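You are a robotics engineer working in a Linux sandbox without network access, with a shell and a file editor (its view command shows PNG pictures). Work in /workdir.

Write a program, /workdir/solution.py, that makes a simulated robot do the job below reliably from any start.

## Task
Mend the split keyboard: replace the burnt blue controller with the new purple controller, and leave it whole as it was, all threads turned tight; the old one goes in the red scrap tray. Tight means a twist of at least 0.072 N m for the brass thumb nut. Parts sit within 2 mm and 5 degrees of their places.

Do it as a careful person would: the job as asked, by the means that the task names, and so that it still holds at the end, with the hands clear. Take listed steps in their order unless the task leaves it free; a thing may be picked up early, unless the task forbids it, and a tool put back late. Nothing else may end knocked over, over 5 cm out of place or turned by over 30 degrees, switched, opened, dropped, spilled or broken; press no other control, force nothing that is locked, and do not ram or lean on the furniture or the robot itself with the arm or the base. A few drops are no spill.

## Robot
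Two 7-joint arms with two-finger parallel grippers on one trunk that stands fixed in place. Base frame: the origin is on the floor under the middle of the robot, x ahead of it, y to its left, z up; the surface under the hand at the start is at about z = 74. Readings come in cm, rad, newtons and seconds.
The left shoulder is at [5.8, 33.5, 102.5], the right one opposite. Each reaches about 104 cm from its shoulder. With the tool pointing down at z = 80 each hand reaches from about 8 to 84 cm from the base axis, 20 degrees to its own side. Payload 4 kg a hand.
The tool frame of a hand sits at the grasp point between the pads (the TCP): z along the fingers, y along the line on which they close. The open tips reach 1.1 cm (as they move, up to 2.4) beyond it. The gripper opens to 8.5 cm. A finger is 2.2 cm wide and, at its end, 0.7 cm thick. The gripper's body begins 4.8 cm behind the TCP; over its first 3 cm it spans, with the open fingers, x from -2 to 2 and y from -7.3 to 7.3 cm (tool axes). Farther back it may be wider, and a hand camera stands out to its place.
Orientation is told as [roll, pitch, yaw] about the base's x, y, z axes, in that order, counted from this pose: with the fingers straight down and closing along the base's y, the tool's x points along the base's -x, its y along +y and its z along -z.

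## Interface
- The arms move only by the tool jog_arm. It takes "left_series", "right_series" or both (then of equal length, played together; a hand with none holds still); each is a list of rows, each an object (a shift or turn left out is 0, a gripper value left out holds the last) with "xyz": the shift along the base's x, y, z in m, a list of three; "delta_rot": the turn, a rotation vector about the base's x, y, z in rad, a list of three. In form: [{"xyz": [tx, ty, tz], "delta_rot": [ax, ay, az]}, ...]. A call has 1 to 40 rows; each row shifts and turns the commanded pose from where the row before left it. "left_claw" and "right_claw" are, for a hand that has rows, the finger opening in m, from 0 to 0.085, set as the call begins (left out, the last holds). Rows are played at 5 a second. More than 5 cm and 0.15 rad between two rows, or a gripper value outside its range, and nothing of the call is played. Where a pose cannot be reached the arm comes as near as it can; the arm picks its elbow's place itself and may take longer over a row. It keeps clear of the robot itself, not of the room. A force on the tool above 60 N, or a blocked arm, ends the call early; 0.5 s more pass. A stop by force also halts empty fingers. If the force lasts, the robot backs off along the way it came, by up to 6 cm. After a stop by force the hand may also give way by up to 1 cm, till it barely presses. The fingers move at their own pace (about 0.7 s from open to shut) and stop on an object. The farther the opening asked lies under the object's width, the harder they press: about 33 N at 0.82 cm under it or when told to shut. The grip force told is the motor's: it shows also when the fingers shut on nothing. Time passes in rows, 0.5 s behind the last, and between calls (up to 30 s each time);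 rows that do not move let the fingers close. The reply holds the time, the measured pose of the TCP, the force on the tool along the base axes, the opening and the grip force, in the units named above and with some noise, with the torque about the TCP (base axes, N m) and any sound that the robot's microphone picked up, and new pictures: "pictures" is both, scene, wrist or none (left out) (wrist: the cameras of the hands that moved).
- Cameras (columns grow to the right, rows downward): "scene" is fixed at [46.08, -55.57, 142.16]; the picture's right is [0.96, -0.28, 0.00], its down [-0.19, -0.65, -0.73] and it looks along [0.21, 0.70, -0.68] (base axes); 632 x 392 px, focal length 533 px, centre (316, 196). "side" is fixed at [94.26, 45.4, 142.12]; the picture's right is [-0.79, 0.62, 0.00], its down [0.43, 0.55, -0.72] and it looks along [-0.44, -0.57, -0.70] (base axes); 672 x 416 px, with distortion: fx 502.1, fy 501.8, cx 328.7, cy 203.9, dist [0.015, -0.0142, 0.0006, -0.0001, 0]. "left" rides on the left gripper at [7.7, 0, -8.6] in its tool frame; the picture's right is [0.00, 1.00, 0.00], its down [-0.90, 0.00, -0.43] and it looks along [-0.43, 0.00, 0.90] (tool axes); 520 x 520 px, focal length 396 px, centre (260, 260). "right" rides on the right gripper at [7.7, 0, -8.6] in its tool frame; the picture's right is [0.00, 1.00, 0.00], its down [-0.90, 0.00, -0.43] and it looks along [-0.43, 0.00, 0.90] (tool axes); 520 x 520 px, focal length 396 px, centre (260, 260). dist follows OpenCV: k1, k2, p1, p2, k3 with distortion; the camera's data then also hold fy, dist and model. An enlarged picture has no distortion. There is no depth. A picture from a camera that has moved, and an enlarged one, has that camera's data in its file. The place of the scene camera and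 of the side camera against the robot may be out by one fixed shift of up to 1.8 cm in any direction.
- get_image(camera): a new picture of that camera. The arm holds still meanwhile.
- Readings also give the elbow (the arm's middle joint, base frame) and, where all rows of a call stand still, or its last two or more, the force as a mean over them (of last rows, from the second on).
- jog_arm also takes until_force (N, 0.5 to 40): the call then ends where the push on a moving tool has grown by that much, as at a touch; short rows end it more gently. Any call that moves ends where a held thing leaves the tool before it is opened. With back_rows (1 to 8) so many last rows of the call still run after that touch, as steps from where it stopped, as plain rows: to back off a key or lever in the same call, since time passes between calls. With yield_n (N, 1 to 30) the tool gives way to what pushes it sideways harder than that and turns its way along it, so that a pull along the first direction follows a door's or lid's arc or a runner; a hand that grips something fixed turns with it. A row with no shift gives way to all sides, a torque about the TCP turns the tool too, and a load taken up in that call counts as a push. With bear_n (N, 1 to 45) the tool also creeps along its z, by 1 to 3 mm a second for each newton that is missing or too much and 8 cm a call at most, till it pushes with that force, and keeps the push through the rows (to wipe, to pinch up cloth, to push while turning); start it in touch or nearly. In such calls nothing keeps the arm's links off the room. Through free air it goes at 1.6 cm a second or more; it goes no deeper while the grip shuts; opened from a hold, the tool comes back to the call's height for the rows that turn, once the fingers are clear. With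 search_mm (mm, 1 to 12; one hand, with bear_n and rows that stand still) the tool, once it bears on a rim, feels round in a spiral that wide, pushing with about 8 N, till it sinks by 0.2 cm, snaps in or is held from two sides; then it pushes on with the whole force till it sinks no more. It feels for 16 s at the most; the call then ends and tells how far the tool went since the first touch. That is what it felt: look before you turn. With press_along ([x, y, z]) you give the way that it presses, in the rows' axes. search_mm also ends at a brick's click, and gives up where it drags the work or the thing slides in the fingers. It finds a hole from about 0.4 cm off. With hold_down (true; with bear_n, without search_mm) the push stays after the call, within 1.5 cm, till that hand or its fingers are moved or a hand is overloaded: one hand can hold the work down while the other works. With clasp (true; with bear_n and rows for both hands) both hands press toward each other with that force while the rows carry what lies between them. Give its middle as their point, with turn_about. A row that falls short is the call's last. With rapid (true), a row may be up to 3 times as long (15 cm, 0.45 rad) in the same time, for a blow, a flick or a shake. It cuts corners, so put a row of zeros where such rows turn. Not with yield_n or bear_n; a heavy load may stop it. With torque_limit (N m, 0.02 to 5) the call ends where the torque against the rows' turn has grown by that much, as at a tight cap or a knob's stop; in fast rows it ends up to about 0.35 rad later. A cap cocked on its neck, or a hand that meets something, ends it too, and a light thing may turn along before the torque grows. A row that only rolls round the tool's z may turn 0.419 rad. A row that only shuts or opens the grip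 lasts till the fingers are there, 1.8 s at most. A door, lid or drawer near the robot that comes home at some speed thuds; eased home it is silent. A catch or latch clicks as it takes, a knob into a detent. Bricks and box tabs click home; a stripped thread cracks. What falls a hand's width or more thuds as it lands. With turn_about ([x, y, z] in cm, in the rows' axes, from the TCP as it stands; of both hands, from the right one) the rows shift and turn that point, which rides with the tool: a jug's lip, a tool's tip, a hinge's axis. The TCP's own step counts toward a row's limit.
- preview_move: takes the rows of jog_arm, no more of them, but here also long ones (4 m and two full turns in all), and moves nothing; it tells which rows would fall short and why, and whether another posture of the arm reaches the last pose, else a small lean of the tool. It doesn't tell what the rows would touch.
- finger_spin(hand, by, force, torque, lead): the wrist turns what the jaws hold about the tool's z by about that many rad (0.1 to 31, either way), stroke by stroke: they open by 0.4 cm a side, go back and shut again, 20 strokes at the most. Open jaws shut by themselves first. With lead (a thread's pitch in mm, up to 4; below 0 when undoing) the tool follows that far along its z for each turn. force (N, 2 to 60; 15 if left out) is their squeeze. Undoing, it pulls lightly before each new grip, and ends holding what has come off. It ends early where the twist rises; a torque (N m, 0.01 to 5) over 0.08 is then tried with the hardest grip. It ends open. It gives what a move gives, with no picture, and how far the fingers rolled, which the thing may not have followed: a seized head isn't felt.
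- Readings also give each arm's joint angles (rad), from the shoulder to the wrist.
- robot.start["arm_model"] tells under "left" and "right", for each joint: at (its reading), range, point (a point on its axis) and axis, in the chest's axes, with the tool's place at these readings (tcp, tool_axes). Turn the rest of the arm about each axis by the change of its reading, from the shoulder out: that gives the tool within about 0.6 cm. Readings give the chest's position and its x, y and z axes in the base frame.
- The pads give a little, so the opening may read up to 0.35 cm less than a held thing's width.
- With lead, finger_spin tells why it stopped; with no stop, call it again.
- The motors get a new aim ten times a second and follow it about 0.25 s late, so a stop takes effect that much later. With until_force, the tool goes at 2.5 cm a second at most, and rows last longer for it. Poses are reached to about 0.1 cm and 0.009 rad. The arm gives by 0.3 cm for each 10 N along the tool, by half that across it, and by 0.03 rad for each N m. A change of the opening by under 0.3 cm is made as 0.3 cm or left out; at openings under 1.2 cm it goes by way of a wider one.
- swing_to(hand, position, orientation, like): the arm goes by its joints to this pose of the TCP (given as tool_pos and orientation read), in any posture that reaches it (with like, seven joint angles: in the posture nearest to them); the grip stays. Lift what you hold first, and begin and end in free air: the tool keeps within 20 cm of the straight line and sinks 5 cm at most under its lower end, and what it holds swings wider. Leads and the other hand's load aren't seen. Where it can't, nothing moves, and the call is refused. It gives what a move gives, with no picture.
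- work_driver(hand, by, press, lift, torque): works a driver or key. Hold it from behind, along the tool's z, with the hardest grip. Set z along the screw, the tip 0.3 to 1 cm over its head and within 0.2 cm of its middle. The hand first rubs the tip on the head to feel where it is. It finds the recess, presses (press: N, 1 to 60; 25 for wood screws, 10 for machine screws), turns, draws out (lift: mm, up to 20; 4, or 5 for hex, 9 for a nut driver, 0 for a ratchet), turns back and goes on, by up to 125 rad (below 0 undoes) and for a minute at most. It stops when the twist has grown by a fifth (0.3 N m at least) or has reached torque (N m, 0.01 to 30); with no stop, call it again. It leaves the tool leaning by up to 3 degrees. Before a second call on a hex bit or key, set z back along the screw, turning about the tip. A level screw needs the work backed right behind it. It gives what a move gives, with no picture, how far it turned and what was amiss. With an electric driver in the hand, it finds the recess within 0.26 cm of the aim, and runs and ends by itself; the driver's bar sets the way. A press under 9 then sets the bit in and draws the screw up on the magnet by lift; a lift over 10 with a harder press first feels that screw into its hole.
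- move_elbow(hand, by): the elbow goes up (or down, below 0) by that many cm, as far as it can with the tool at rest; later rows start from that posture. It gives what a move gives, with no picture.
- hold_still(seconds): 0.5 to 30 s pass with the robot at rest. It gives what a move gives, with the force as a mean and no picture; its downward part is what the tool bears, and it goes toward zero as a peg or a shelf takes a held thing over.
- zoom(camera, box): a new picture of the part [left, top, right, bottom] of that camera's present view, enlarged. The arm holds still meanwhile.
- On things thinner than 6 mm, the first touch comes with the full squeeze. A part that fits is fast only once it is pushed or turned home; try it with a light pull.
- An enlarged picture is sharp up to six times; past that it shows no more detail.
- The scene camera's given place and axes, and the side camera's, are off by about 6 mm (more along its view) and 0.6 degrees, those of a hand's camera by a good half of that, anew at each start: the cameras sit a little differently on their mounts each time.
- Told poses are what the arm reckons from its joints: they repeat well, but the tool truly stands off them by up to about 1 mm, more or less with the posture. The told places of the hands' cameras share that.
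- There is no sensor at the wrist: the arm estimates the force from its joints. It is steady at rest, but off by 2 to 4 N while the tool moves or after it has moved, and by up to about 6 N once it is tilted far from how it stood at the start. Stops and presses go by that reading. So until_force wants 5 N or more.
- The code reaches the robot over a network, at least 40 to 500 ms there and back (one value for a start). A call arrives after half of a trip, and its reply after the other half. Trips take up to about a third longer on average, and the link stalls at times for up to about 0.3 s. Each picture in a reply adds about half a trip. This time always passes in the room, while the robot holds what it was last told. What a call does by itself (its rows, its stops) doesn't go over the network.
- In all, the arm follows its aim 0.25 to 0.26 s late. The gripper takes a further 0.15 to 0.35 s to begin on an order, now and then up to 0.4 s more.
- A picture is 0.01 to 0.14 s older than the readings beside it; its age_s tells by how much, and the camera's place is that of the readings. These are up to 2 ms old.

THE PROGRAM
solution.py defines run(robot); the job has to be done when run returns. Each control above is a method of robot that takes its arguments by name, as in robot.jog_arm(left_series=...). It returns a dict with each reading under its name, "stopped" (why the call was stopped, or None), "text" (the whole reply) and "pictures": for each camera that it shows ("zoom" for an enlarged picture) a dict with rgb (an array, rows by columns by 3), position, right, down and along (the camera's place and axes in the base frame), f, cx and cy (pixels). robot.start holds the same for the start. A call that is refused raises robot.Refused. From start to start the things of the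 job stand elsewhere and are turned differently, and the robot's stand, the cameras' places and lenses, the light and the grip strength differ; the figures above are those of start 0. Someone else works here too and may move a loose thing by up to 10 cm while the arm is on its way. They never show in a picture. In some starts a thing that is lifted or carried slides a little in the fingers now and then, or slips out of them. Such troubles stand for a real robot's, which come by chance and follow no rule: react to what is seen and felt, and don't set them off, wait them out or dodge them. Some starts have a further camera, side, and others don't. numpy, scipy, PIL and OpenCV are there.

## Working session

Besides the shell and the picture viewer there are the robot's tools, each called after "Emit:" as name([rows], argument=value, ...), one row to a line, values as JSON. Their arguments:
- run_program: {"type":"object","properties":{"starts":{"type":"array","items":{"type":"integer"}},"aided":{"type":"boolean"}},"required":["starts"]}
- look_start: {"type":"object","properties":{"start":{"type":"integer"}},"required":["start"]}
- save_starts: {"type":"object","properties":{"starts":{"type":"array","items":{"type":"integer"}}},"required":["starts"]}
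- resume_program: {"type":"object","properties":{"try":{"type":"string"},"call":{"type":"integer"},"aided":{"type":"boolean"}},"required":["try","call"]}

Start 0 reads:
t: 0.0
left_tool_pos: [42.19, 18.29, 108.94]
left_orientation: [0.0, 0.0, -0.002]
left_contact_force: [0.0, 0.0, 0.0]
left_ft_torque: [0.0, 0.0, 0.0]
left_finger_gap: 8.52
left_grip_force: 0.1
left_joint angles: [-0.328, 0.318, -0.981, 1.485, 0.264, 1.478, 2.489]
left_elbow: [17.7, 37.81, 142.61]
right_tool_pos: [48.02, -25.44, 101.64]
right_orientation: [0.0, 0.0, 0.0]
right_contact_force: [0.0, 0.0, 0.0]
right_ft_torque: [0.0, 0.0, 0.0]
right_finger_gap: 8.52
right_grip_force: 0.1
right_joint angles: [-0.452, 0.468, -0.949, 1.559, 0.387, 1.318, 2.595]
right_elbow: [22.34, -41.81, 140.29]
chest position: [-0.0, -0.01, 102.48]
chest axes: [[1.0, 0.0, 0.0], [0.0, 1.0, 0.0], [0.0, 0.0, 1.0]]
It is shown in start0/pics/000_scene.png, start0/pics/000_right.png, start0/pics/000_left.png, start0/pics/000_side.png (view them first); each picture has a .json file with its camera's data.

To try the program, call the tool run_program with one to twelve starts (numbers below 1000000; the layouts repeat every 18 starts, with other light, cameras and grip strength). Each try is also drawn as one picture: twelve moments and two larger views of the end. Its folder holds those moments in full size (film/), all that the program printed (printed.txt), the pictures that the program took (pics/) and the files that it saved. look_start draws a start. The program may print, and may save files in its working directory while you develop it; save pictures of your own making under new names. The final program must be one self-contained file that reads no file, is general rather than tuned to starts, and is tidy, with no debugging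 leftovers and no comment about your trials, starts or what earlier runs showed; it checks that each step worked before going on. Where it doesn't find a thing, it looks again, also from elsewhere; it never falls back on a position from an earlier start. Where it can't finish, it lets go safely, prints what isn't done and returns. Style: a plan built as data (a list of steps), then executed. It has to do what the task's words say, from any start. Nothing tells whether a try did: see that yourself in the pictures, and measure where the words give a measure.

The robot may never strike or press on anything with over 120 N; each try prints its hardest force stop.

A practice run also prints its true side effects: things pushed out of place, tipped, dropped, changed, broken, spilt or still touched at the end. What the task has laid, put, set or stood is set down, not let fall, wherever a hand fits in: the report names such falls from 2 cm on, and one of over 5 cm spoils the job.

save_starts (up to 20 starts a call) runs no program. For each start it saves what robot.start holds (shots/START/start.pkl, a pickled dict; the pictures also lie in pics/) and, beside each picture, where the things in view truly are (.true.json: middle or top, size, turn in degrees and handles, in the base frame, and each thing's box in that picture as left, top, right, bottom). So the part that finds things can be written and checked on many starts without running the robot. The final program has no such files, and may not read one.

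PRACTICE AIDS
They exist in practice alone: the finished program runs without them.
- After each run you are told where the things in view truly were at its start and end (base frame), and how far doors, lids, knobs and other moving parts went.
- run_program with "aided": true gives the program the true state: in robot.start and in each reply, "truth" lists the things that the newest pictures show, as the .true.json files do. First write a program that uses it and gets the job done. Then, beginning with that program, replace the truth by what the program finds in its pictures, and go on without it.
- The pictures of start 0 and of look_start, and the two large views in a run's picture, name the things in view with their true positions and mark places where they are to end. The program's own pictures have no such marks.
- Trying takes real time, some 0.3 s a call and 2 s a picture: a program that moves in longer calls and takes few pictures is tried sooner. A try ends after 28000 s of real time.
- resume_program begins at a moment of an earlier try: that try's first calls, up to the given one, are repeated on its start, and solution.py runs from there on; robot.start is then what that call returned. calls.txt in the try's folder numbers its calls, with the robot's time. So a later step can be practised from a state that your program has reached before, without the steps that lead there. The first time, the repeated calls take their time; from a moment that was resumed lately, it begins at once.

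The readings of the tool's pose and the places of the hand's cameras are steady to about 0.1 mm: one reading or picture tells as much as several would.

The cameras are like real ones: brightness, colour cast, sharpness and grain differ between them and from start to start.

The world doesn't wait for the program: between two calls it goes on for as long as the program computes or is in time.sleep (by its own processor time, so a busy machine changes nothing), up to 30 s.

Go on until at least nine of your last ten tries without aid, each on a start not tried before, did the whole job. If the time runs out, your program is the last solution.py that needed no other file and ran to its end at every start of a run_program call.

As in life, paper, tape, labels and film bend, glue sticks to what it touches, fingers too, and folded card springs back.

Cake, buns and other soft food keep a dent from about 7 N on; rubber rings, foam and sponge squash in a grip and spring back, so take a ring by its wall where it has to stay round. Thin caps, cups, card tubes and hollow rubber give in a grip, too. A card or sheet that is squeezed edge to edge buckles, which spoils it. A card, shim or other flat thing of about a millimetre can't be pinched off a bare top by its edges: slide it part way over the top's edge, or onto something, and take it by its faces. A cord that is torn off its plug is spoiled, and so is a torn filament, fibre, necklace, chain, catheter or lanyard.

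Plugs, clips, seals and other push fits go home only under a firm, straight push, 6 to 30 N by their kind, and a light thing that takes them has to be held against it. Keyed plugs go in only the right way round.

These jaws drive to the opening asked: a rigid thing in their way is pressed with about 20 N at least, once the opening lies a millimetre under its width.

```bash
cd /workdir; ls -laR . | head -60; for f in start0/pics/*.json; do echo $f; cat $f; echo; done; nproc; free -g; python3 -c "import cv2, scipy, numpy; print(cv2.__version__, scipy.__version__, numpy.__version__)"; pip list 2>/dev/null
```

```text
.:
total 16
drwxr-xr-x  4 agent agent 4096 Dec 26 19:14 .
drwxr-xr-x 22 root  root  4096 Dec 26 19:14 ..
drwxr-xr-x  2 agent agent 4096 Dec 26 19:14 pics
drwxr-xr-x  3 agent agent 4096 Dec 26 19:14 start0

./pics:
total 8
drwxr-xr-x 2 agent agent 4096 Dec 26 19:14 .
drwxr-xr-x 4 agent agent 4096 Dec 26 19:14 ..

./start0:
total 12
drwxr-xr-x 3 agent agent 4096 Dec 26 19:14 .
drwxr-xr-x 4 agent agent 4096 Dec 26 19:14 ..
drwxr-xr-x 2 agent agent 4096 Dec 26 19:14 pics

./start0/pics:
total 1596
drwxr-xr-x 2 agent agent   4096 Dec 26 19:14 .
drwxr-xr-x 3 agent agent   4096 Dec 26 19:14 ..
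-rw-r--r-- 1 agent agent    194 Jan  1  1970 000_left.json
-rw-r--r-- 1 agent agent 388115 Jan  1  1970 000_left.png
-rw-r--r-- 1 agent agent    196 Jan  1  1970 000_right.json
-rw-r--r-- 1 agent agent 394145 Jan  1  1970 000_right.png
-rw-r--r-- 1 agent agent    197 Jan  1  1970 000_scene.json
-rw-r--r-- 1 agent agent 407414 Jan  1  1970 000_scene.png
-rw-r--r-- 1 agent agent    270 Jan  1  1970 000_side.json
-rw-r--r-- 1 agent agent 412933 Jan  1  1970 000_side.png
start0/pics/000_left.json
{"position": [34.52, 18.26, 117.55], "right": [0.0024, 1.0, -0.0004], "down": [0.9022, -0.002, 0.4315], "along": [0.4315, -0.0014, -0.9022], "f": 396.5, "cx": 260.0, "cy": 260.0, "age_s": 0.028}
start0/pics/000_right.json
{"position": [40.24, -25.45, 110.22], "right": [0.0013, 1.0, -0.0001], "down": [0.9024, -0.0011, 0.4309], "along": [0.4309, -0.0007, -0.9024], "f": 396.5, "cx": 260.0, "cy": 260.0, "age_s": 0.043}
start0/pics/000_scene.json
{"position": [46.08, -55.57, 142.16], "right": [0.9596, -0.2815, 0.0], "down": [-0.1912, -0.6518, -0.7339], "along": [0.2066, 0.7043, -0.6792], "f": 532.8, "cx": 316.0, "cy": 196.0, "age_s": 0.045}
start0/pics/000_side.json
{"position": [94.26, 45.4, 142.12], "right": [-0.7882, 0.6154, 0.0], "down": [0.4283, 0.5486, -0.7181], "along": [-0.4419, -0.566, -0.696], "f": 502.1, "cx": 328.7, "cy": 203.9, "fy": 501.8, "dist": [0.015, -0.0142, 0.0006, -0.0001, 0], "model": "radial", "age_s": 0.03}
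2
               total        used        free      shared  buff/cache   available
Mem:               3           0           3           0           0           3
Swap:              0           0           0
4.12.0 1.16.1 2.3.5
```

View /workdir/start0/pics/000_scene.png

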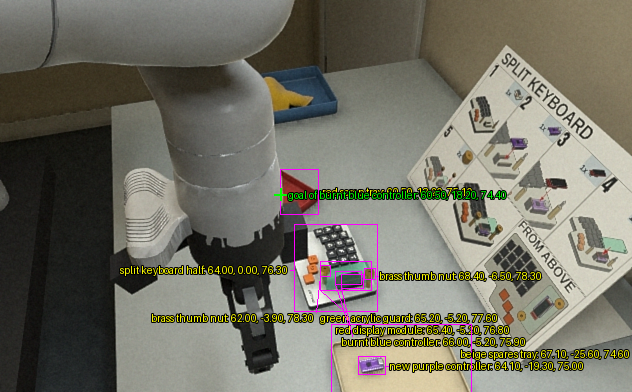

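View /workdir/start0/pics/000_right.png

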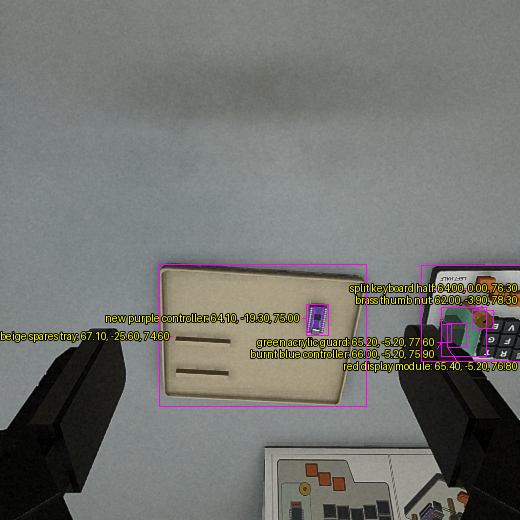

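View /workdir/start0/pics/000_left.png

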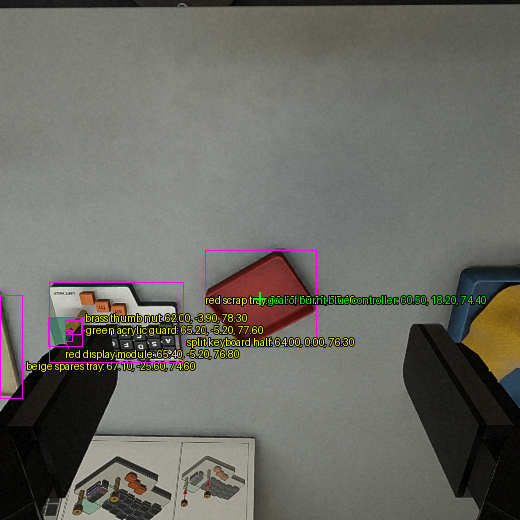

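View /workdir/start0/pics/000_side.png

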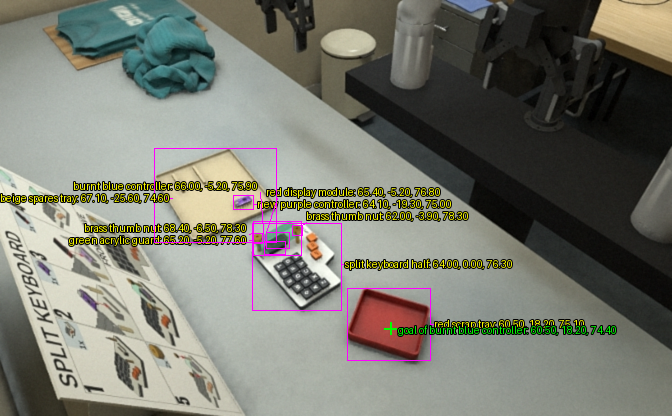

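Emit:
save_starts(starts=[0,1,2,3,4,5,6,7,8,9,10,11,12,13,14,15,16,17])

```text
shots/0: start.pkl, pics/000_scene.true.json, pics/000_right.true.json, pics/000_left.true.json, pics/000_side.true.json
shots/1: start.pkl, pics/000_scene.true.json, pics/000_right.true.json, pics/000_left.true.json, pics/000_side.true.json
shots/2: start.pkl, pics/000_scene.true.json, pics/000_right.true.json, pics/000_left.true.json, pics/000_side.true.json
shots/3: start.pkl, pics/000_scene.true.json, pics/000_right.true.json, pics/000_left.true.json, pics/000_side.true.json
shots/4: start.pkl, pics/000_scene.true.json, pics/000_right.true.json, pics/000_left.true.json, pics/000_side.true.json
shots/5: start.pkl, pics/000_scene.true.json, pics/000_right.true.json, pics/000_left.true.json, pics/000_side.true.json
shots/6: start.pkl, pics/000_scene.true.json, pics/000_right.true.json, pics/000_left.true.json, pics/000_side.true.json
shots/7: start.pkl, pics/000_scene.true.json, pics/000_right.true.json, pics/000_left.true.json, pics/000_side.true.json
shots/8: start.pkl, pics/000_scene.true.json, pics/000_right.true.json, pics/000_left.true.json, pics/000_side.true.json
shots/9: start.pkl, pics/000_scene.true.json, pics/000_right.true.json, pics/000_left.true.json, pics/000_side.true.json
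shots/10: start.pkl, pics/000_scene.true.json, pics/000_right.true.json, pics/000_left.true.json, pics/000_side.true.json
shots/11: start.pkl, pics/000_scene.true.json, pics/000_right.true.json, pics/000_left.true.json, pics/000_side.true.json
shots/12: start.pkl, pics/000_scene.true.json, pics/000_right.true.json, pics/000_left.true.json, pics/000_side.true.json
shots/13: start.pkl, pics/000_scene.true.json, pics/000_right.true.json, pics/000_left.true.json, pics/000_side.true.json
shots/14: start.pkl, pics/000_scene.true.json, pics/000_right.true.json, pics/000_left.true.json, pics/000_side.true.json
shots/15: start.pkl, pics/000_scene.true.json, pics/000_right.true.json, pics/000_left.true.json, pics/000_side.true.json
shots/16: start.pkl, pics/000_scene.true.json, pics/000_right.true.json, pics/000_left.true.json, pics/000_side.true.json
shots/17: start.pkl, pics/000_scene.true.json, pics/000_right.true.json, pics/000_left.true.json, pics/000_side.true.json
```

```bash
cd /workdir; ls -R shots | head -40; cat shots/0/pics/*scene.true.json
```

```text
shots:
0
1
10
11
12
13
14
15
16
17
2
3
4
5
6
7
8
9

shots/0:
pics
start.pkl

shots/0/pics:
000_left.json
000_left.png
000_left.true.json
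000_right.json
000_right.png
000_right.true.json
000_scene.json
000_scene.png
000_scene.true.json
000_side.json
000_side.png
000_side.true.json

shots/1:
pics
{"time_s": 0.0, "things": [{"name": "green acrylic guard", "centre": [65.2, -5.2, 77.6], "size": [3.8, 7.8, 0.3], "yaw": -90.0, "tilt": 0, "foot_top_z": [77.5, 77.8], "box": [320, 261, 371, 290]}, {"name": "new purple controller", "centre": [64.1, -19.3, 75.0], "size": [1.8, 3.3, 1.1], "yaw": -95.0, "tilt": 0, "foot_top_z": [74.4, 75.5], "box": [358, 356, 385, 374]}, {"name": "red display module", "centre": [65.4, -5.2, 76.8], "size": [1.4, 3.8, 1.0], "yaw": -90.0, "tilt": 0, "foot_top_z": [76.3, 77.3], "box": [335, 271, 361, 284]}, {"name": "brass thumb nut", "centre": [68.4, -6.5, 78.3], "size": [1.6, 1.6, 1.1], "yaw": -90.0, "tilt": 0, "foot_top_z": [77.8, 78.9], "box": [364, 268, 375, 279]}, {"name": "brass thumb nut", "centre": [62.0, -3.9, 78.3], "size": [1.6, 1.6, 1.1], "yaw": -90.0, "tilt": 0, "foot_top_z": [77.8, 78.9], "box": [320, 265, 330, 276]}, {"name": "burnt blue controller", "centre": [66.0, -5.2, 75.9], "size": [1.8, 3.3, 1.1], "yaw": -90.0, "tilt": 0, "foot_top_z": [75.3, 76.4], "box": [341, 274, 363, 288]}, {"name": "scrap", "top": [60.5, 18.2, 74.4], "size": [10.4, 8.4], "yaw": -58.0}, {"name": "beige spares tray", "centre": [67.1, -25.6, 74.6], "size": [21.0, 17.0, 1.2], "yaw": -95.0, "tilt": 0, "foot_top_z": [74.0, 75.2], "box": [331, 324, 471, 392]}, {"name": "red scrap tray", "centre": [60.5, 18.2, 75.1], "size": [11.0, 9.0, 2.2], "yaw": -58.0, "tilt": 0, "foot_top_z": [74.0, 76.2], "box": [280, 169, 318, 214]}, {"name": "split keyboard half", "centre": [64.0, 0.0, 76.3], "size": [15.2, 11.2, 4.7], "yaw": -90.0, "tilt": 0, "foot_top_z": [74.0, 78.7], "box": [294, 224, 377, 311]}]}
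```

```bash
cd /workdir; cat > survey.py <<'E'
import json,glob,pickle,numpy as np
for s in range(18):
    th={}
    for f in glob.glob(f'shots/{s}/pics/*.true.json'):
        for t in json.load(open(f))['things']:
            th[(t['name'],tuple(t.get('centre',t.get('top'))))]=t
    st=pickle.load(open(f'shots/{s}/start.pkl','rb'))
    print('==',s, st['left_tool_pos'],st['right_tool_pos'],st['chest position'] if 'chest position' in st else '', {k:v['rgb'].shape for k,v in st['pictures'].items()}, [st['pictures'][k]['f'] for k in ('left','right')])
    for k in sorted(th):
        t=th[k]; print('   ',t['name'],k[1],t['size'],t['yaw'])
print(st.keys())
for k,v in st.items():
    if k!='pictures': print(k,v)
E
python3 survey.py
```

```text
== 0 [42.19, 18.29, 108.94] [48.02, -25.44, 101.64] [-0.0, -0.01, 102.48] {'scene': (392, 632, 3), 'right': (520, 520, 3), 'left': (520, 520, 3), 'side': (416, 672, 3)} [396.5, 396.5]
    beige spares tray (67.1, -25.6, 74.6) [21.0, 17.0, 1.2] -95.0
    brass thumb nut (62.0, -3.9, 78.3) [1.6, 1.6, 1.1] -90.0
    brass thumb nut (68.4, -6.5, 78.3) [1.6, 1.6, 1.1] -90.0
    burnt blue controller (66.0, -5.2, 75.9) [1.8, 3.3, 1.1] -90.0
    green acrylic guard (65.2, -5.2, 77.6) [3.8, 7.8, 0.3] -90.0
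    new purple controller (64.1, -19.3, 75.0) [1.8, 3.3, 1.1] -95.0
    red display module (65.4, -5.2, 76.8) [1.4, 3.8, 1.0] -90.0
    red scrap tray (60.5, 18.2, 75.1) [11.0, 9.0, 2.2] -58.0
    scrap (60.5, 18.2, 74.4) [10.4, 8.4] -58.0
    split keyboard half (64.0, 0.0, 76.3) [15.2, 11.2, 4.7] -90.0
== 1 [44.09, 13.02, 105.44] [54.95, -30.22, 99.03] [0.01, 0.01, 102.49] {'scene': (392, 632, 3), 'right': (520, 520, 3), 'left': (520, 520, 3), 'side': (416, 672, 3)} [396.5, 396.5]
    beige spares tray (70.1, -26.1, 74.6) [21.0, 17.0, 1.2] -94.0
    brass thumb nut (67.0, -8.9, 78.3) [1.6, 1.6, 1.1] -90.0
    brass thumb nut (73.4, -11.5, 78.3) [1.6, 1.6, 1.1] -90.0
    burnt blue controller (71.0, -10.2, 75.9) [1.8, 3.3, 1.1] -90.0
    green acrylic guard (70.2, -10.2, 77.6) [3.8, 7.8, 0.3] -90.0
    new purple controller (67.1, -19.8, 75.0) [1.8, 3.3, 1.1] -94.0
    red display module (70.4, -10.2, 76.8) [1.4, 3.8, 1.0] -90.0
    red scrap tray (62.6, 11.7, 75.1) [11.0, 9.0, 2.2] -112.0
    scrap (62.6, 11.7, 74.4) [10.4, 8.4] -112.0
    split keyboard half (69.0, -5.0, 76.3) [15.2, 11.2, 4.7] -90.0
== 2 [49.89, 21.49, 105.55] [52.6, -13.73, 98.43] [0.01, 0.0, 102.49] {'scene': (392, 632, 3), 'right': (520, 520, 3), 'left': (520, 520, 3), 'side': (416, 672, 3)} [396.5, 396.5]
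    beige spares tray (57.4, -17.4, 74.6) [21.0, 17.0, 1.2] -106.0
    brass thumb nut (52.0, 1.1, 78.3) [1.6, 1.6, 1.1] -90.0
    brass thumb nut (58.4, -1.5, 78.3) [1.6, 1.6, 1.1] -90.0
    burnt blue controller (56.0, -0.2, 75.9) [1.8, 3.3, 1.1] -90.0
    green acrylic guard (55.2, -0.2, 77.6) [3.8, 7.8, 0.3] -90.0
    new purple controller (55.8, -10.7, 75.0) [1.8, 3.3, 1.1] -106.0
    red display module (55.4, -0.2, 76.8) [1.4, 3.8, 1.0] -90.0
    red scrap tray (54.9, 28.0, 75.1) [11.0, 9.0, 2.2] -80.0
    scrap (54.9, 28.0, 74.4) [10.4, 8.4] -80.0
    split keyboard half (54.0, 5.0, 76.3) [15.2, 11.2, 4.7] -90.0
    split keyboard leaflet (83.6, 4.8, 87.3) [42.0, 19.3, 26.5] -92.0Traceback (most recent call last):
  File "/workdir/survey.py", line 10, in <module>
    t=th[k]; print('   ',t['name'],k[1],t['size'],t['yaw'])
                                        ~^^^^^^^^
KeyError: 'size'
```

```bash
cd /workdir; sed -i "s/t\['size'\],t\['yaw'\]/t.get('size'),t.get('yaw'), {a:b for a,b in t.items() if a not in ('name','centre','size','yaw','box','foot_top_z','tilt','top')} or ''/" survey.py; python3 survey.py | grep -v "scrap (" 
```

```text
== 0 [42.19, 18.29, 108.94] [48.02, -25.44, 101.64] [-0.0, -0.01, 102.48] {'scene': (392, 632, 3), 'right': (520, 520, 3), 'left': (520, 520, 3), 'side': (416, 672, 3)} [396.5, 396.5]
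    beige spares tray (67.1, -25.6, 74.6) [21.0, 17.0, 1.2] -95.0 
    brass thumb nut (62.0, -3.9, 78.3) [1.6, 1.6, 1.1] -90.0 
    brass thumb nut (68.4, -6.5, 78.3) [1.6, 1.6, 1.1] -90.0 
    burnt blue controller (66.0, -5.2, 75.9) [1.8, 3.3, 1.1] -90.0 
    green acrylic guard (65.2, -5.2, 77.6) [3.8, 7.8, 0.3] -90.0 
    new purple controller (64.1, -19.3, 75.0) [1.8, 3.3, 1.1] -95.0 
    red display module (65.4, -5.2, 76.8) [1.4, 3.8, 1.0] -90.0 
    red scrap tray (60.5, 18.2, 75.1) [11.0, 9.0, 2.2] -58.0 
    split keyboard half (64.0, 0.0, 76.3) [15.2, 11.2, 4.7] -90.0 
== 1 [44.09, 13.02, 105.44] [54.95, -30.22, 99.03] [0.01, 0.01, 102.49] {'scene': (392, 632, 3), 'right': (520, 520, 3), 'left': (520, 520, 3), 'side': (416, 672, 3)} [396.5, 396.5]
    beige spares tray (70.1, -26.1, 74.6) [21.0, 17.0, 1.2] -94.0 
    brass thumb nut (67.0, -8.9, 78.3) [1.6, 1.6, 1.1] -90.0 
    brass thumb nut (73.4, -11.5, 78.3) [1.6, 1.6, 1.1] -90.0 
    burnt blue controller (71.0, -10.2, 75.9) [1.8, 3.3, 1.1] -90.0 
    green acrylic guard (70.2, -10.2, 77.6) [3.8, 7.8, 0.3] -90.0 
    new purple controller (67.1, -19.8, 75.0) [1.8, 3.3, 1.1] -94.0 
    red display module (70.4, -10.2, 76.8) [1.4, 3.8, 1.0] -90.0 
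    red scrap tray (62.6, 11.7, 75.1) [11.0, 9.0, 2.2] -112.0 
    split keyboard half (69.0, -5.0, 76.3) [15.2, 11.2, 4.7] -90.0 
== 2 [49.89, 21.49, 105.55] [52.6, -13.73, 98.43] [0.01, 0.0, 102.49] {'scene': (392, 632, 3), 'right': (520, 520, 3), 'left': (520, 520, 3), 'side': (416, 672, 3)} [396.5, 396.5]
    beige spares tray (57.4, -17.4, 74.6) [21.0, 17.0, 1.2] -106.0 
    brass thumb nut (52.0, 1.1, 78.3) [1.6, 1.6, 1.1] -90.0 
    brass thumb nut (58.4, -1.5, 78.3) [1.6, 1.6, 1.1] -90.0 
    burnt blue controller (56.0, -0.2, 75.9) [1.8, 3.3, 1.1] -90.0 
    green acrylic guard (55.2, -0.2, 77.6) [3.8, 7.8, 0.3] -90.0 
    new purple controller (55.8, -10.7, 75.0) [1.8, 3.3, 1.1] -106.0 
    red display module (55.4, -0.2, 76.8) [1.4, 3.8, 1.0] -90.0 
    red scrap tray (54.9, 28.0, 75.1) [11.0, 9.0, 2.2] -80.0 
    split keyboard half (54.0, 5.0, 76.3) [15.2, 11.2, 4.7] -90.0 
    split keyboard leaflet (83.6, 4.8, 87.3) [42.0, 19.3, 26.5] -92.0 
    yellow duster (54.3, 55.6, 76.7) None None {'corners': [[41.7, 58.1, 75.9], [43.2, 55.1, 79.2], [63.2, 51.2, 75.5], [65.8, 55.3, 74.5]], 'top_z': 80.4, 'own_corners': [[56.1, 51.4, 74.5], [65.8, 55.3, 74.5], [58.3, 49.2, 74.5], [43.0, 56.2, 74.1]], 'lies_open': 0.25}
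== 3 [51.84, 16.33, 100.06] [47.12, -27.11, 106.14] [-0.01, -0.0, 102.5] {'scene': (392, 632, 3), 'right': (520, 520, 3), 'left': (520, 520, 3), 'side': (416, 672, 3)} [396.5, 396.5]
    beige spares tray (61.5, -25.0, 74.6) [21.0, 17.0, 1.2] -96.0 
    blue cloth basket (63.0, 51.0, 75.7) [17.0, 23.0, 3.5] -90.0 
    brass thumb nut (57.0, -3.9, 78.3) [1.6, 1.6, 1.1] -90.0 
    brass thumb nut (63.4, -6.5, 78.3) [1.6, 1.6, 1.1] -90.0 
    burnt blue controller (61.0, -5.2, 75.9) [1.8, 3.3, 1.1] -90.0 
    green acrylic guard (60.2, -5.2, 77.6) [3.8, 7.8, 0.3] -90.0 
    new purple controller (58.8, -18.7, 75.0) [1.8, 3.3, 1.1] -96.0 
    red display module (60.4, -5.2, 76.8) [1.4, 3.8, 1.0] -90.0 
    red scrap tray (62.0, 19.3, 75.1) [11.0, 9.0, 2.2] -69.0 
    split keyboard half (59.0, 0.0, 76.3) [15.2, 11.2, 4.7] -90.0 
    split keyboard leaflet (90.1, 0.2, 87.3) [42.0, 19.3, 26.5] -87.0 
    yellow duster (59.3, 50.7, 76.7) None None {'corners': [[46.7, 53.1, 75.9], [48.2, 50.1, 79.2], [68.2, 46.2, 75.5], [70.8, 50.3, 74.5]], 'top_z': 80.4, 'own_corners': [[61.0, 46.5, 74.5], [70.8, 50.3, 74.5], [63.3, 44.2, 74.5], [48.0, 51.3, 74.1]], 'lies_open': 0.25}
== 4 [49.01, 23.44, 105.05] [48.07, -25.32, 105.15] [-0.01, -0.0, 102.49] {'scene': (392, 632, 3), 'right': (520, 520, 3), 'left': (520, 520, 3), 'side': (416, 672, 3)} [396.5, 396.5]
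    beige spares tray (61.6, -28.5, 74.6) [21.0, 17.0, 1.2] -85.0 
    blue cloth basket (63.0, 51.0, 75.7) [17.0, 23.0, 3.5] -90.0 
    brass thumb nut (57.0, -3.9, 78.3) [1.6, 1.6, 1.1] -90.0 
    brass thumb nut (63.4, -6.5, 78.3) [1.6, 1.6, 1.1] -90.0 
    burnt blue controller (61.0, -5.2, 75.9) [1.8, 3.3, 1.1] -90.0 
    green acrylic guard (60.2, -5.2, 77.6) [3.8, 7.8, 0.3] -90.0 
    new purple controller (57.6, -22.9, 75.0) [1.8, 3.3, 1.1] -85.0 
    red display module (60.4, -5.2, 76.8) [1.4, 3.8, 1.0] -90.0 
    red scrap tray (61.2, 22.8, 75.1) [11.0, 9.0, 2.2] -102.0 
    split keyboard half (59.0, 0.0, 76.3) [15.2, 11.2, 4.7] -90.0 
    yellow duster (59.3, 50.7, 76.7) None None {'corners': [[46.7, 53.1, 75.9], [48.2, 50.1, 79.2], [68.2, 46.2, 75.5], [70.8, 50.3, 74.5]], 'top_z': 80.4, 'own_corners': [[61.0, 46.5, 74.5], [70.8, 50.3, 74.5], [63.3, 44.2, 74.5], [48.0, 51.3, 74.1]], 'lies_open': 0.25}
== 5 [42.77, 16.84, 107.44] [41.7, -19.41, 107.2] [0.02, 0.02, 102.46] {'scene': (392, 632, 3), 'right': (520, 520, 3), 'left': (520, 520, 3), 'side': (416, 672, 3)} [396.5, 396.5]
    beige spares tray (65.4, -29.5, 74.6) [21.0, 17.0, 1.2] -101.0 
    brass thumb nut (62.0, -3.9, 78.3) [1.6, 1.6, 1.1] -90.0 
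    brass thumb nut (68.4, -6.5, 78.3) [1.6, 1.6, 1.1] -90.0 
    burnt blue controller (66.0, -5.2, 75.9) [1.8, 3.3, 1.1] -90.0 
    green acrylic guard (65.2, -5.2, 77.6) [3.8, 7.8, 0.3] -90.0 
    new purple controller (63.1, -22.9, 75.0) [1.8, 3.3, 1.1] -101.0 
    red display module (65.4, -5.2, 76.8) [1.4, 3.8, 1.0] -90.0 
    red scrap tray (58.8, 18.9, 75.1) [11.0, 9.0, 2.2] -112.0 
    split keyboard half (64.0, 0.0, 76.3) [15.2, 11.2, 4.7] -90.0 
== 6 [50.81, 19.11, 102.51] [48.99, -23.55, 106.65] [-0.01, 0.01, 102.47] {'scene': (392, 632, 3), 'right': (520, 520, 3), 'left': (520, 520, 3), 'side': (416, 672, 3)} [396.5, 396.5]
    beige spares tray (62.0, -25.1, 74.6) [21.0, 17.0, 1.2] -89.0 
    blue cloth basket (63.0, 51.0, 75.7) [17.0, 23.0, 3.5] -90.0 
    brass thumb nut (57.0, -3.9, 78.3) [1.6, 1.6, 1.1] -90.0 
    brass thumb nut (63.4, -6.5, 78.3) [1.6, 1.6, 1.1] -90.0 
    burnt blue controller (61.0, -5.2, 75.9) [1.8, 3.3, 1.1] -90.0 
    green acrylic guard (60.2, -5.2, 77.6) [3.8, 7.8, 0.3] -90.0 
    new purple controller (58.4, -19.1, 75.0) [1.8, 3.3, 1.1] -89.0 
    red display module (60.4, -5.2, 76.8) [1.4, 3.8, 1.0] -90.0 
    red scrap tray (60.1, 18.1, 75.1) [11.0, 9.0, 2.2] -119.0 
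    split keyboard half (59.0, 0.0, 76.3) [15.2, 11.2, 4.7] -90.0 
    yellow duster (59.3, 50.7, 76.7) None None {'corners': [[46.7, 53.1, 75.9], [48.2, 50.1, 79.2], [68.2, 46.2, 75.5], [70.8, 50.3, 74.5]], 'top_z': 80.4, 'own_corners': [[61.0, 46.5, 74.5], [70.8, 50.3, 74.5], [63.3, 44.2, 74.5], [48.0, 51.3, 74.1]], 'lies_open': 0.25}
== 7 [46.19, 28.73, 104.36] [51.48, -17.48, 101.92] [-0.01, -0.02, 102.47] {'scene': (392, 632, 3), 'right': (520, 520, 3), 'left': (520, 520, 3), 'side': (416, 672, 3)} [396.5, 396.5]
    beige spares tray (63.1, -17.4, 74.6) [21.0, 17.0, 1.2] -117.0 
    brass thumb nut (62.0, 6.1, 78.3) [1.6, 1.6, 1.1] -90.0 
    brass thumb nut (68.4, 3.5, 78.3) [1.6, 1.6, 1.1] -90.0 
    burnt blue controller (66.0, 4.8, 75.9) [1.8, 3.3, 1.1] -90.0 
    green acrylic guard (65.2, 4.8, 77.6) [3.8, 7.8, 0.3] -90.0 
    new purple controller (62.7, -10.4, 75.0) [1.8, 3.3, 1.1] -117.0 
    red display module (65.4, 4.8, 76.8) [1.4, 3.8, 1.0] -90.0 
    red scrap tray (64.5, 32.7, 75.1) [11.0, 9.0, 2.2] -99.0 
    split keyboard half (64.0, 10.0, 76.3) [15.2, 11.2, 4.7] -90.0 
== 8 [51.36, 17.66, 102.73] [45.26, -30.23, 104.53] [0.0, 0.0, 102.49] {'scene': (392, 632, 3), 'right': (520, 520, 3), 'left': (520, 520, 3), 'side': (416, 672, 3)} [396.5, 396.5]
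    beige spares tray (59.5, -26.9, 74.6) [21.0, 17.0, 1.2] -97.0 
    blue cloth basket (63.0, 46.0, 75.7) [17.0, 23.0, 3.5] -90.0 
    brass thumb nut (57.0, -8.9, 78.3) [1.6, 1.6, 1.1] -90.0 
    brass thumb nut (63.4, -11.5, 78.3) [1.6, 1.6, 1.1] -90.0 
    burnt blue controller (61.0, -10.2, 75.9) [1.8, 3.3, 1.1] -90.0 
    green acrylic guard (60.2, -10.2, 77.6) [3.8, 7.8, 0.3] -90.0 
    new purple controller (56.8, -20.6, 75.0) [1.8, 3.3, 1.1] -97.0 
    red display module (60.4, -10.2, 76.8) [1.4, 3.8, 1.0] -90.0 
    red scrap tray (53.9, 13.1, 75.1) [11.0, 9.0, 2.2] -82.0 
    split keyboard half (59.0, -5.0, 76.3) [15.2, 11.2, 4.7] -90.0 
    yellow duster (59.3, 45.7, 76.7) None None {'corners': [[46.7, 48.1, 75.9], [48.2, 45.1, 79.2], [68.2, 41.2, 75.5], [70.8, 45.3, 74.5]], 'top_z': 80.4, 'own_corners': [[61.0, 41.5, 74.5], [70.8, 45.3, 74.5], [63.3, 39.2, 74.5], [48.0, 46.3, 74.1]], 'lies_open': 0.25}
== 9 [50.9, 29.11, 100.36] [43.71, -14.38, 105.28] [-0.0, 0.0, 102.48] {'scene': (392, 632, 3), 'right': (520, 520, 3), 'left': (520, 520, 3), 'side': (416, 672, 3)} [396.5, 396.5]
    beige spares tray (67.1, -21.2, 74.6) [21.0, 17.0, 1.2] -80.0 
    blue cloth basket (68.0, 56.0, 75.7) [17.0, 23.0, 3.5] -90.0 
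    brass thumb nut (62.0, 1.1, 78.3) [1.6, 1.6, 1.1] -90.0 
    brass thumb nut (68.4, -1.5, 78.3) [1.6, 1.6, 1.1] -90.0 
    burnt blue controller (66.0, -0.2, 75.9) [1.8, 3.3, 1.1] -90.0 
    green acrylic guard (65.2, -0.2, 77.6) [3.8, 7.8, 0.3] -90.0 
    new purple controller (62.7, -15.9, 75.0) [1.8, 3.3, 1.1] -80.0 
    red display module (65.4, -0.2, 76.8) [1.4, 3.8, 1.0] -90.0 
    red scrap tray (60.7, 23.8, 75.1) [11.0, 9.0, 2.2] -79.0 
    split keyboard half (64.0, 5.0, 76.3) [15.2, 11.2, 4.7] -90.0 
    yellow duster (64.3, 55.6, 76.7) None None {'corners': [[51.7, 58.1, 75.9], [53.2, 55.1, 79.2], [73.2, 51.2, 75.5], [75.8, 55.3, 74.5]], 'top_z': 80.4, 'own_corners': [[66.1, 51.4, 74.5], [75.8, 55.3, 74.5], [68.3, 49.2, 74.5], [53.0, 56.2, 74.1]], 'lies_open': 0.25}
== 10 [50.76, 19.46, 102.19] [42.56, -17.41, 106.09] [0.0, 0.01, 102.49] {'scene': (392, 632, 3), 'right': (520, 520, 3), 'left': (520, 520, 3), 'side': (416, 672, 3)} [396.5, 396.5]
    beige spares tray (65.0, -20.8, 74.6) [21.0, 17.0, 1.2] -96.0 
    brass thumb nut (62.0, 1.1, 78.3) [1.6, 1.6, 1.1] -90.0 
    brass thumb nut (68.4, -1.5, 78.3) [1.6, 1.6, 1.1] -90.0 
    burnt blue controller (66.0, -0.2, 75.9) [1.8, 3.3, 1.1] -90.0 
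    green acrylic guard (65.2, -0.2, 77.6) [3.8, 7.8, 0.3] -90.0 
    new purple controller (62.1, -14.5, 75.0) [1.8, 3.3, 1.1] -96.0 
    red display module (65.4, -0.2, 76.8) [1.4, 3.8, 1.0] -90.0 
    red scrap tray (62.1, 21.5, 75.1) [11.0, 9.0, 2.2] -83.0 
    split keyboard half (64.0, 5.0, 76.3) [15.2, 11.2, 4.7] -90.0 
== 11 [48.49, 24.63, 106.78] [50.79, -19.32, 98.77] [0.01, -0.01, 102.48] {'scene': (392, 632, 3), 'right': (520, 520, 3), 'left': (520, 520, 3), 'side': (416, 672, 3)} [396.5, 396.5]
    beige spares tray (59.0, -18.0, 74.6) [21.0, 17.0, 1.2] -100.0 
    brass thumb nut (57.0, 1.1, 78.3) [1.6, 1.6, 1.1] -90.0 
    brass thumb nut (63.4, -1.5, 78.3) [1.6, 1.6, 1.1] -90.0 
    burnt blue controller (61.0, -0.2, 75.9) [1.8, 3.3, 1.1] -90.0 
    green acrylic guard (60.2, -0.2, 77.6) [3.8, 7.8, 0.3] -90.0 
    new purple controller (56.6, -11.5, 75.0) [1.8, 3.3, 1.1] -100.0 
    red display module (60.4, -0.2, 76.8) [1.4, 3.8, 1.0] -90.0 
    red scrap tray (60.2, 22.9, 75.1) [11.0, 9.0, 2.2] -88.0 
    split keyboard half (59.0, 5.0, 76.3) [15.2, 11.2, 4.7] -90.0 
    yellow duster (59.3, 55.6, 76.7) None None {'corners': [[46.7, 58.1, 75.9], [48.2, 55.1, 79.2], [68.2, 51.2, 75.5], [70.8, 55.3, 74.5]], 'top_z': 80.4, 'own_corners': [[61.1, 51.4, 74.5], [70.8, 55.3, 74.5], [63.3, 49.2, 74.5], [48.0, 56.2, 74.1]], 'lies_open': 0.25}
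== 12 [43.6, 14.67, 104.56] [49.05, -23.39, 105.21] [0.0, -0.01, 102.48] {'scene': (392, 632, 3), 'right': (520, 520, 3), 'left': (520, 520, 3), 'side': (416, 672, 3)} [396.5, 396.5]
    beige spares tray (54.7, -30.6, 74.6) [21.0, 17.0, 1.2] -118.0 
    brass thumb nut (52.0, -8.9, 78.3) [1.6, 1.6, 1.1] -90.0 
    brass thumb nut (58.4, -11.5, 78.3) [1.6, 1.6, 1.1] -90.0 
    burnt blue controller (56.0, -10.2, 75.9) [1.8, 3.3, 1.1] -90.0 
    green acrylic guard (55.2, -10.2, 77.6) [3.8, 7.8, 0.3] -90.0 
    new purple controller (54.4, -23.7, 75.0) [1.8, 3.3, 1.1] -118.0 
    red display module (55.4, -10.2, 76.8) [1.4, 3.8, 1.0] -90.0 
    red scrap tray (50.5, 17.6, 75.1) [11.0, 9.0, 2.2] -67.0 
    split keyboard half (54.0, -5.0, 76.3) [15.2, 11.2, 4.7] -90.0 
    split keyboard leaflet (84.1, -11.7, 87.3) [42.0, 19.3, 26.5] -82.0 
    yellow duster (54.3, 45.7, 76.7) None None {'corners': [[41.7, 48.1, 75.9], [43.2, 45.1, 79.2], [63.2, 41.2, 75.5], [65.8, 45.3, 74.5]], 'top_z': 80.4, 'own_corners': [[56.0, 41.5, 74.5], [65.8, 45.3, 74.5], [58.3, 39.2, 74.5], [43.0, 46.3, 74.1]], 'lies_open': 0.25}
== 13 [51.44, 17.67, 104.07] [50.16, -20.96, 102.99] [-0.0, 0.0, 102.48] {'scene': (392, 632, 3), 'right': (520, 520, 3), 'left': (520, 520, 3), 'side': (416, 672, 3)} [396.5, 396.5]
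    beige spares tray (57.8, -21.7, 74.6) [21.0, 17.0, 1.2] -100.0 
    blue cloth basket (58.0, 51.0, 75.7) [17.0, 23.0, 3.5] -90.0 
    brass thumb nut (52.0, -3.9, 78.3) [1.6, 1.6, 1.1] -90.0 
    brass thumb nut (58.4, -6.5, 78.3) [1.6, 1.6, 1.1] -90.0 
    burnt blue controller (56.0, -5.2, 75.9) [1.8, 3.3, 1.1] -90.0 
    green acrylic guard (55.2, -5.2, 77.6) [3.8, 7.8, 0.3] -90.0 
    new purple controller (55.4, -15.2, 75.0) [1.8, 3.3, 1.1] -100.0 
    red display module (55.4, -5.2, 76.8) [1.4, 3.8, 1.0] -90.0 
    red scrap tray (51.1, 17.3, 75.1) [11.0, 9.0, 2.2] -82.0 
    split keyboard half (54.0, 0.0, 76.3) [15.2, 11.2, 4.7] -90.0 
    split keyboard leaflet (86.3, -2.9, 87.3) [42.0, 19.3, 26.5] -89.0 
    yellow duster (54.3, 50.7, 76.7) None None {'corners': [[41.7, 53.1, 75.9], [43.2, 50.1, 79.2], [63.2, 46.2, 75.5], [65.8, 50.3, 74.5]], 'top_z': 80.4, 'own_corners': [[56.0, 46.5, 74.5], [65.8, 50.3, 74.5], [58.3, 44.2, 74.5], [43.0, 51.3, 74.1]], 'lies_open': 0.25}
== 14 [52.48, 13.93, 99.33] [45.76, -29.44, 105.36] [0.01, 0.03, 102.48] {'scene': (392, 632, 3), 'right': (520, 520, 3), 'left': (520, 520, 3), 'side': (416, 672, 3)} [396.5, 396.5]
    beige spares tray (66.8, -33.5, 74.6) [21.0, 17.0, 1.2] -75.0 
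    blue cloth basket (68.0, 46.0, 75.7) [17.0, 23.0, 3.5] -90.0 
    brass thumb nut (62.0, -8.9, 78.3) [1.6, 1.6, 1.1] -90.0 
    brass thumb nut (68.4, -11.5, 78.3) [1.6, 1.6, 1.1] -90.0 
    burnt blue controller (66.0, -10.2, 75.9) [1.8, 3.3, 1.1] -90.0 
    green acrylic guard (65.2, -10.2, 77.6) [3.8, 7.8, 0.3] -90.0 
    new purple controller (61.9, -28.6, 75.0) [1.8, 3.3, 1.1] -75.0 
    red display module (65.4, -10.2, 76.8) [1.4, 3.8, 1.0] -90.0 
    red scrap tray (67.9, 11.8, 75.1) [11.0, 9.0, 2.2] -124.0 
    split keyboard half (64.0, -5.0, 76.3) [15.2, 11.2, 4.7] -90.0 
    yellow duster (64.3, 45.7, 76.7) None None {'corners': [[51.7, 48.1, 75.9], [53.2, 45.1, 79.2], [73.2, 41.2, 75.5], [75.8, 45.3, 74.5]], 'top_z': 80.4, 'own_corners': [[66.0, 41.5, 74.5], [75.8, 45.3, 74.5], [68.3, 39.2, 74.5], [53.0, 46.3, 74.1]], 'lies_open': 0.25}
== 15 [52.76, 13.02, 102.7] [53.45, -27.85, 98.27] [0.0, -0.01, 102.48] {'scene': (392, 632, 3), 'right': (520, 520, 3), 'left': (520, 520, 3), 'side': (416, 672, 3)} [396.5, 396.5]
    beige spares tray (63.2, -34.4, 74.6) [21.0, 17.0, 1.2] -111.0 
    brass thumb nut (62.0, -8.9, 78.3) [1.6, 1.6, 1.1] -90.0 
    brass thumb nut (68.4, -11.5, 78.3) [1.6, 1.6, 1.1] -90.0 
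    burnt blue controller (66.0, -10.2, 75.9) [1.8, 3.3, 1.1] -90.0 
    green acrylic guard (65.2, -10.2, 77.6) [3.8, 7.8, 0.3] -90.0 
    new purple controller (62.1, -27.5, 75.0) [1.8, 3.3, 1.1] -111.0 
    red display module (65.4, -10.2, 76.8) [1.4, 3.8, 1.0] -90.0 
    red scrap tray (60.9, 15.5, 75.1) [11.0, 9.0, 2.2] -76.0 
    split keyboard half (64.0, -5.0, 76.3) [15.2, 11.2, 4.7] -90.0 
    yellow duster (64.3, 45.6, 76.7) None None {'corners': [[51.7, 48.1, 75.9], [53.2, 45.1, 79.2], [73.2, 41.2, 75.5], [75.8, 45.3, 74.5]], 'top_z': 80.4, 'own_corners': [[66.1, 41.4, 74.5], [75.8, 45.3, 74.5], [68.3, 39.2, 74.5], [53.0, 46.2, 74.1]], 'lies_open': 0.25}
== 16 [54.52, 30.96, 98.65] [50.61, -19.81, 102.48] [0.0, -0.0, 102.48] {'scene': (392, 632, 3), 'right': (520, 520, 3), 'left': (520, 520, 3), 'side': (416, 672, 3)} [396.5, 396.5]
    beige spares tray (59.1, -20.6, 74.6) [21.0, 17.0, 1.2] -106.0 
    blue cloth basket (63.0, 56.0, 75.7) [17.0, 23.0, 3.5] -90.0 
    brass thumb nut (57.0, 1.1, 78.3) [1.6, 1.6, 1.1] -90.0 
    brass thumb nut (63.4, -1.5, 78.3) [1.6, 1.6, 1.1] -90.0 
    burnt blue controller (61.0, -0.2, 75.9) [1.8, 3.3, 1.1] -90.0 
    green acrylic guard (60.2, -0.2, 77.6) [3.8, 7.8, 0.3] -90.0 
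    new purple controller (57.4, -13.9, 75.0) [1.8, 3.3, 1.1] -106.0 
    red display module (60.4, -0.2, 76.8) [1.4, 3.8, 1.0] -90.0 
    red scrap tray (56.5, 23.7, 75.1) [11.0, 9.0, 2.2] -67.0 
    split keyboard half (59.0, 5.0, 76.3) [15.2, 11.2, 4.7] -90.0 
    split keyboard leaflet (89.4, 10.5, 87.3) [42.0, 19.3, 26.5] -91.0 
    yellow duster (59.3, 55.6, 76.7) None None {'corners': [[46.7, 58.1, 75.9], [48.2, 55.1, 79.2], [68.2, 51.2, 75.5], [70.8, 55.3, 74.5]], 'top_z': 80.4, 'own_corners': [[61.1, 51.4, 74.5], [70.8, 55.3, 74.5], [63.3, 49.2, 74.5], [48.0, 56.2, 74.1]], 'lies_open': 0.25}
== 17 [48.66, 24.22, 103.87] [44.09, -12.94, 107.82] [0.0, 0.0, 102.48] {'scene': (392, 632, 3), 'right': (520, 520, 3), 'left': (520, 520, 3), 'side': (416, 672, 3)} [396.5, 396.5]
    beige spares tray (57.8, -19.5, 74.6) [21.0, 17.0, 1.2] -103.0 
    blue cloth basket (58.0, 56.0, 75.7) [17.0, 23.0, 3.5] -90.0 
    brass thumb nut (52.0, 1.1, 78.3) [1.6, 1.6, 1.1] -90.0 
    brass thumb nut (58.4, -1.5, 78.3) [1.6, 1.6, 1.1] -90.0 
    burnt blue controller (56.0, -0.2, 75.9) [1.8, 3.3, 1.1] -90.0 
    green acrylic guard (55.2, -0.2, 77.6) [3.8, 7.8, 0.3] -90.0 
    new purple controller (55.8, -12.8, 75.0) [1.8, 3.3, 1.1] -103.0 
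    red display module (55.4, -0.2, 76.8) [1.4, 3.8, 1.0] -90.0 
    red scrap tray (56.9, 26.1, 75.1) [11.0, 9.0, 2.2] -113.0 
    split keyboard half (54.0, 5.0, 76.3) [15.2, 11.2, 4.7] -90.0 
    yellow duster (54.3, 55.7, 76.7) None None {'corners': [[41.7, 58.1, 75.9], [43.2, 55.1, 79.2], [63.2, 51.2, 75.5], [65.8, 55.3, 74.5]], 'top_z': 80.4, 'own_corners': [[56.0, 51.5, 74.5], [65.8, 55.3, 74.5], [58.3, 49.2, 74.5], [43.0, 56.3, 74.1]], 'lies_open': 0.25}
dict_keys(['stopped', 'text', 't', 'left_tool_pos', 'left_orientation', 'left_contact_force', 'left_ft_torque', 'left_finger_gap', 'left_grip_force', 'left_joint angles', 'left_elbow', 'right_tool_pos', 'right_orientation', 'right_contact_force', 'right_ft_torque', 'right_finger_gap', 'right_grip_force', 'right_joint angles', 'right_elbow', 'chest position', 'chest axes', 'pictures', 'arm_model'])
stopped None
text t: 0.0
left_tool_pos: [48.66, 24.22, 103.87]
left_orientation: [0.0, -0.002, 0.0]
left_contact_force: [0.0, 0.0, 0.0]
left_ft_torque: [0.0, 0.0, 0.0]
left_finger_gap: 8.53
left_grip_force: 0.1
left_joint angles: [-0.147, 0.36, -0.497, 1.489, 0.173, 1.335, 2.777]
left_elbow: [20.3, 35.7, 142.0]
right_tool_pos: [44.09, -12.94, 107.82]
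right_orientation: [0.0, 0.0, 0.002]
right_contact_force: [0.0, 0.0, 0.0]
right_ft_torque: [0.0, 0.0, 0.0]
right_finger_gap: 8.53
right_grip_force: 0.0
right_joint angles: [0.099, 0.335, -0.55, 1.4, 0.175, 1.454, 2.498]
right_elbow: [19.6, -32.31, 142.3]
chest position: [0.0, 0.0, 102.48]
chest axes: [[1.0, 0.0004, 0.0], [-0.0004, 1.0, 0.0], [0.0, 0.0, 1.0]]
t 0.0
left_tool_pos [48.66, 24.22, 103.87]
left_orientation [0.0, -0.002, 0.0]
left_contact_force [0.0, 0.0, 0.0]
left_ft_torque [0.0, 0.0, 0.0]
left_finger_gap 8.53
left_grip_force 0.1
left_joint angles [-0.147, 0.36, -0.497, 1.489, 0.173, 1.335, 2.777]
left_elbow [20.3, 35.7, 142.0]
right_tool_pos [44.09, -12.94, 107.82]
right_orientation [0.0, 0.0, 0.002]
right_contact_force [0.0, 0.0, 0.0]
right_ft_torque [0.0, 0.0, 0.0]
right_finger_gap 8.53
right_grip_force 0.0
right_joint angles [0.099, 0.335, -0.55, 1.4, 0.175, 1.454, 2.498]
right_elbow [19.6, -32.31, 142.3]
chest position [0.0, 0.0, 102.48]
chest axes [[1.0, 0.0004, 0.0], [-0.0004, 1.0, 0.0], [0.0, 0.0, 1.0]]
arm_model {'left': {'at': [-0.14696, 0.35936, -0.49794, 1.48842, 0.17331, 1.33605, 2.77752], 'range': [[-3.05433, 3.05433], [-2.19911, 2.19911], [-3.05433, 3.05433], [0.03491, 2.53073], [-3.05433, 3.05433], [-2.04204, 2.04204], [-3.05433, 3.05433]], 'point': [[6.0, 33.0, -12.84], [5.92, 33.53, 0.0], [13.15, 35.25, 19.69], [20.27, 35.73, 39.5], [39.02, 27.92, 34.79], [48.64, 24.23, 32.34], [48.66, 24.2, 15.6]], 'axis': [[0.0, 0.0, -1.0], [-0.1465, 0.9892, 0.0], [0.3479, 0.0515, 0.9361], [0.3136, 0.9346, -0.168], [0.9092, -0.3465, -0.231], [0.3561, 0.9344, -0.0001], [0.0016, -0.0007, -1.0]], 'slides': [False, False, False, False, False, False, False], 'tcp': [48.68, 24.19, 1.39], 'tool_axes': [[-1.0, 0.0001, -0.0016], [0.0001, 1.0, -0.0007], [0.0016, -0.0007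, -1.0]]}, 'right': {'at': [0.10001, 0.3358, -0.5503, 1.39958, 0.17383, 1.45438, 2.49739], 'range': [[-3.05433, 3.05433], [-2.19911, 2.19911], [-3.05433, 3.05433], [0.03491, 2.53073], [-3.05433, 3.05433], [-2.04204, 2.04204], [-3.05433, 3.05433]], 'point': [[6.0, -33.0, -12.84], [6.05, -33.53, 0.0], [13.02, -33.48, 19.86], [19.55, -32.28, 39.84], [35.72, -19.31, 37.53], [44.11, -12.97, 36.3], [44.1, -12.95, 19.56]], 'axis': [[0.0, 0.0, 1.0], [-0.0998, 0.995, 0.0], [-0.3279, -0.0329, -0.9441], [-0.5764, 0.7988, 0.1723], [-0.7935, -0.5975, 0.1158], [-0.6015, 0.7989, 0.0005], [0.0, -0.0006, 1.0]], 'slides': [False, False, False, False, False, False, False], 'tcp': [44.1, -12.94, 5.35], 'tool_axes': [[-1.0, -0.0011, 0.0], [-0.0011, 1.0, 0.0006], [0.0, 0.0006, -1.0]]}}
```

```bash
cd /workdir; mkdir -p dev; cat > dev/base.py <<'E'
import numpy as np, cv2, pickle, json
from scipy.spatial.transform import Rotation as Rot
R0=np.diag([-1.,1,-1])
class Arm:
    def __init__(s,robot,hand):
        s.r=robot;s.h=hand;s.last=robot.start
        s.p=np.array(robot.start[hand+'_tool_pos'],float); s.R=Rot.from_euler('xyz',robot.start[hand+'_orientation'])
    def show(s,tag=''):
        l=s.last;h=s.h
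        print(tag,'t',l['t'],'pos',l[h+'_tool_pos'],'ori',l[h+'_orientation'],'F',l[h+'_contact_force'],'T',l[h+'_ft_torque'],'gap',l[h+'_finger_gap'],l[h+'_grip_force'],'stop',l['stopped'])
    def sync(s):
        s.p=np.array(s.last[s.h+'_tool_pos'],float); s.R=Rot.from_euler('xyz',s.last[s.h+'_orientation'])
    def go(s,p=None,rpy=None,claw=None,step=3.0,still=0,**kw):
        p=s.p if p is None else np.array(p,float)
        R=s.R if rpy is None else Rot.from_euler('xyz',rpy)
        d=p-s.p; w=(R*s.R.inv()).as_rotvec()
        n=int(max(1,np.ceil(np.linalg.norm(d)/step),np.ceil(np.linalg.norm(w)/0.14)))
        rows=[{'xyz':list(map(float,d/n/100)),'delta_rot':list(map(float,w/n))}]*n+[{'xyz':[0,0,0]}]*still
        a={s.h+'_series':rows}
        if claw is not None: a[s.h+'_claw']=claw/100
        s.last=s.r.jog_arm(**a,**kw); s.p=p; s.R=R
        if s.last['stopped']: s.sync()
        return s.last
def save(name,pic):
    cv2.imwrite(name+'.png',pic['rgb'][:,:,::-1])
    json.dump({k:(v.tolist() if hasattr(v,'tolist') else v) for k,v in pic.items() if k!='rgb'},open(name+'.json','w'))
E
cat dev/base.py > solution.py; cat >> solution.py <<'E'
def run(robot):
    T={t['name']:t for t in robot.start['truth']}
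    print(robot.start['truth'])
    kb=np.array(T['split keyboard half']['centre'])
    a=Arm(robot,'right'); b=Arm(robot,'left')
    b.go([40,35,105])
    a.go([kb[0]-8,kb[1],105],[0,-0.7,0]); a.show()
    r=robot.get_image(camera='right'); save('leaf',r['pictures']['right'])
    for i,box in enumerate([[0,130,260,390],[260,130,520,390],[0,260,260,520],[260,260,520,520]]):
        r=robot.zoom(camera='right',box=box); save(f'leafz{i}',r['pictures']['zoom']); print(r['text'])
    a.go([kb[0],kb[1]-5,88],[0,0,0]); a.show()
    r=robot.get_image(camera='right'); save('kb',r['pictures']['right'])
    r=robot.zoom(camera='right',box=[160,160,360,360]); save('kbz',r['pictures']['zoom'])
    c=np.array(T['new purple controller']['centre'])
    a.go([c[0],c[1],84],[0,0,0]); a.show()
    r=robot.get_image(camera='right'); save('ct',r['pictures']['right'])
    r=robot.zoom(camera='right',box=[200,200,320,320]); save('ctz',r['pictures']['zoom'])
E
```

```text
(no output)
```

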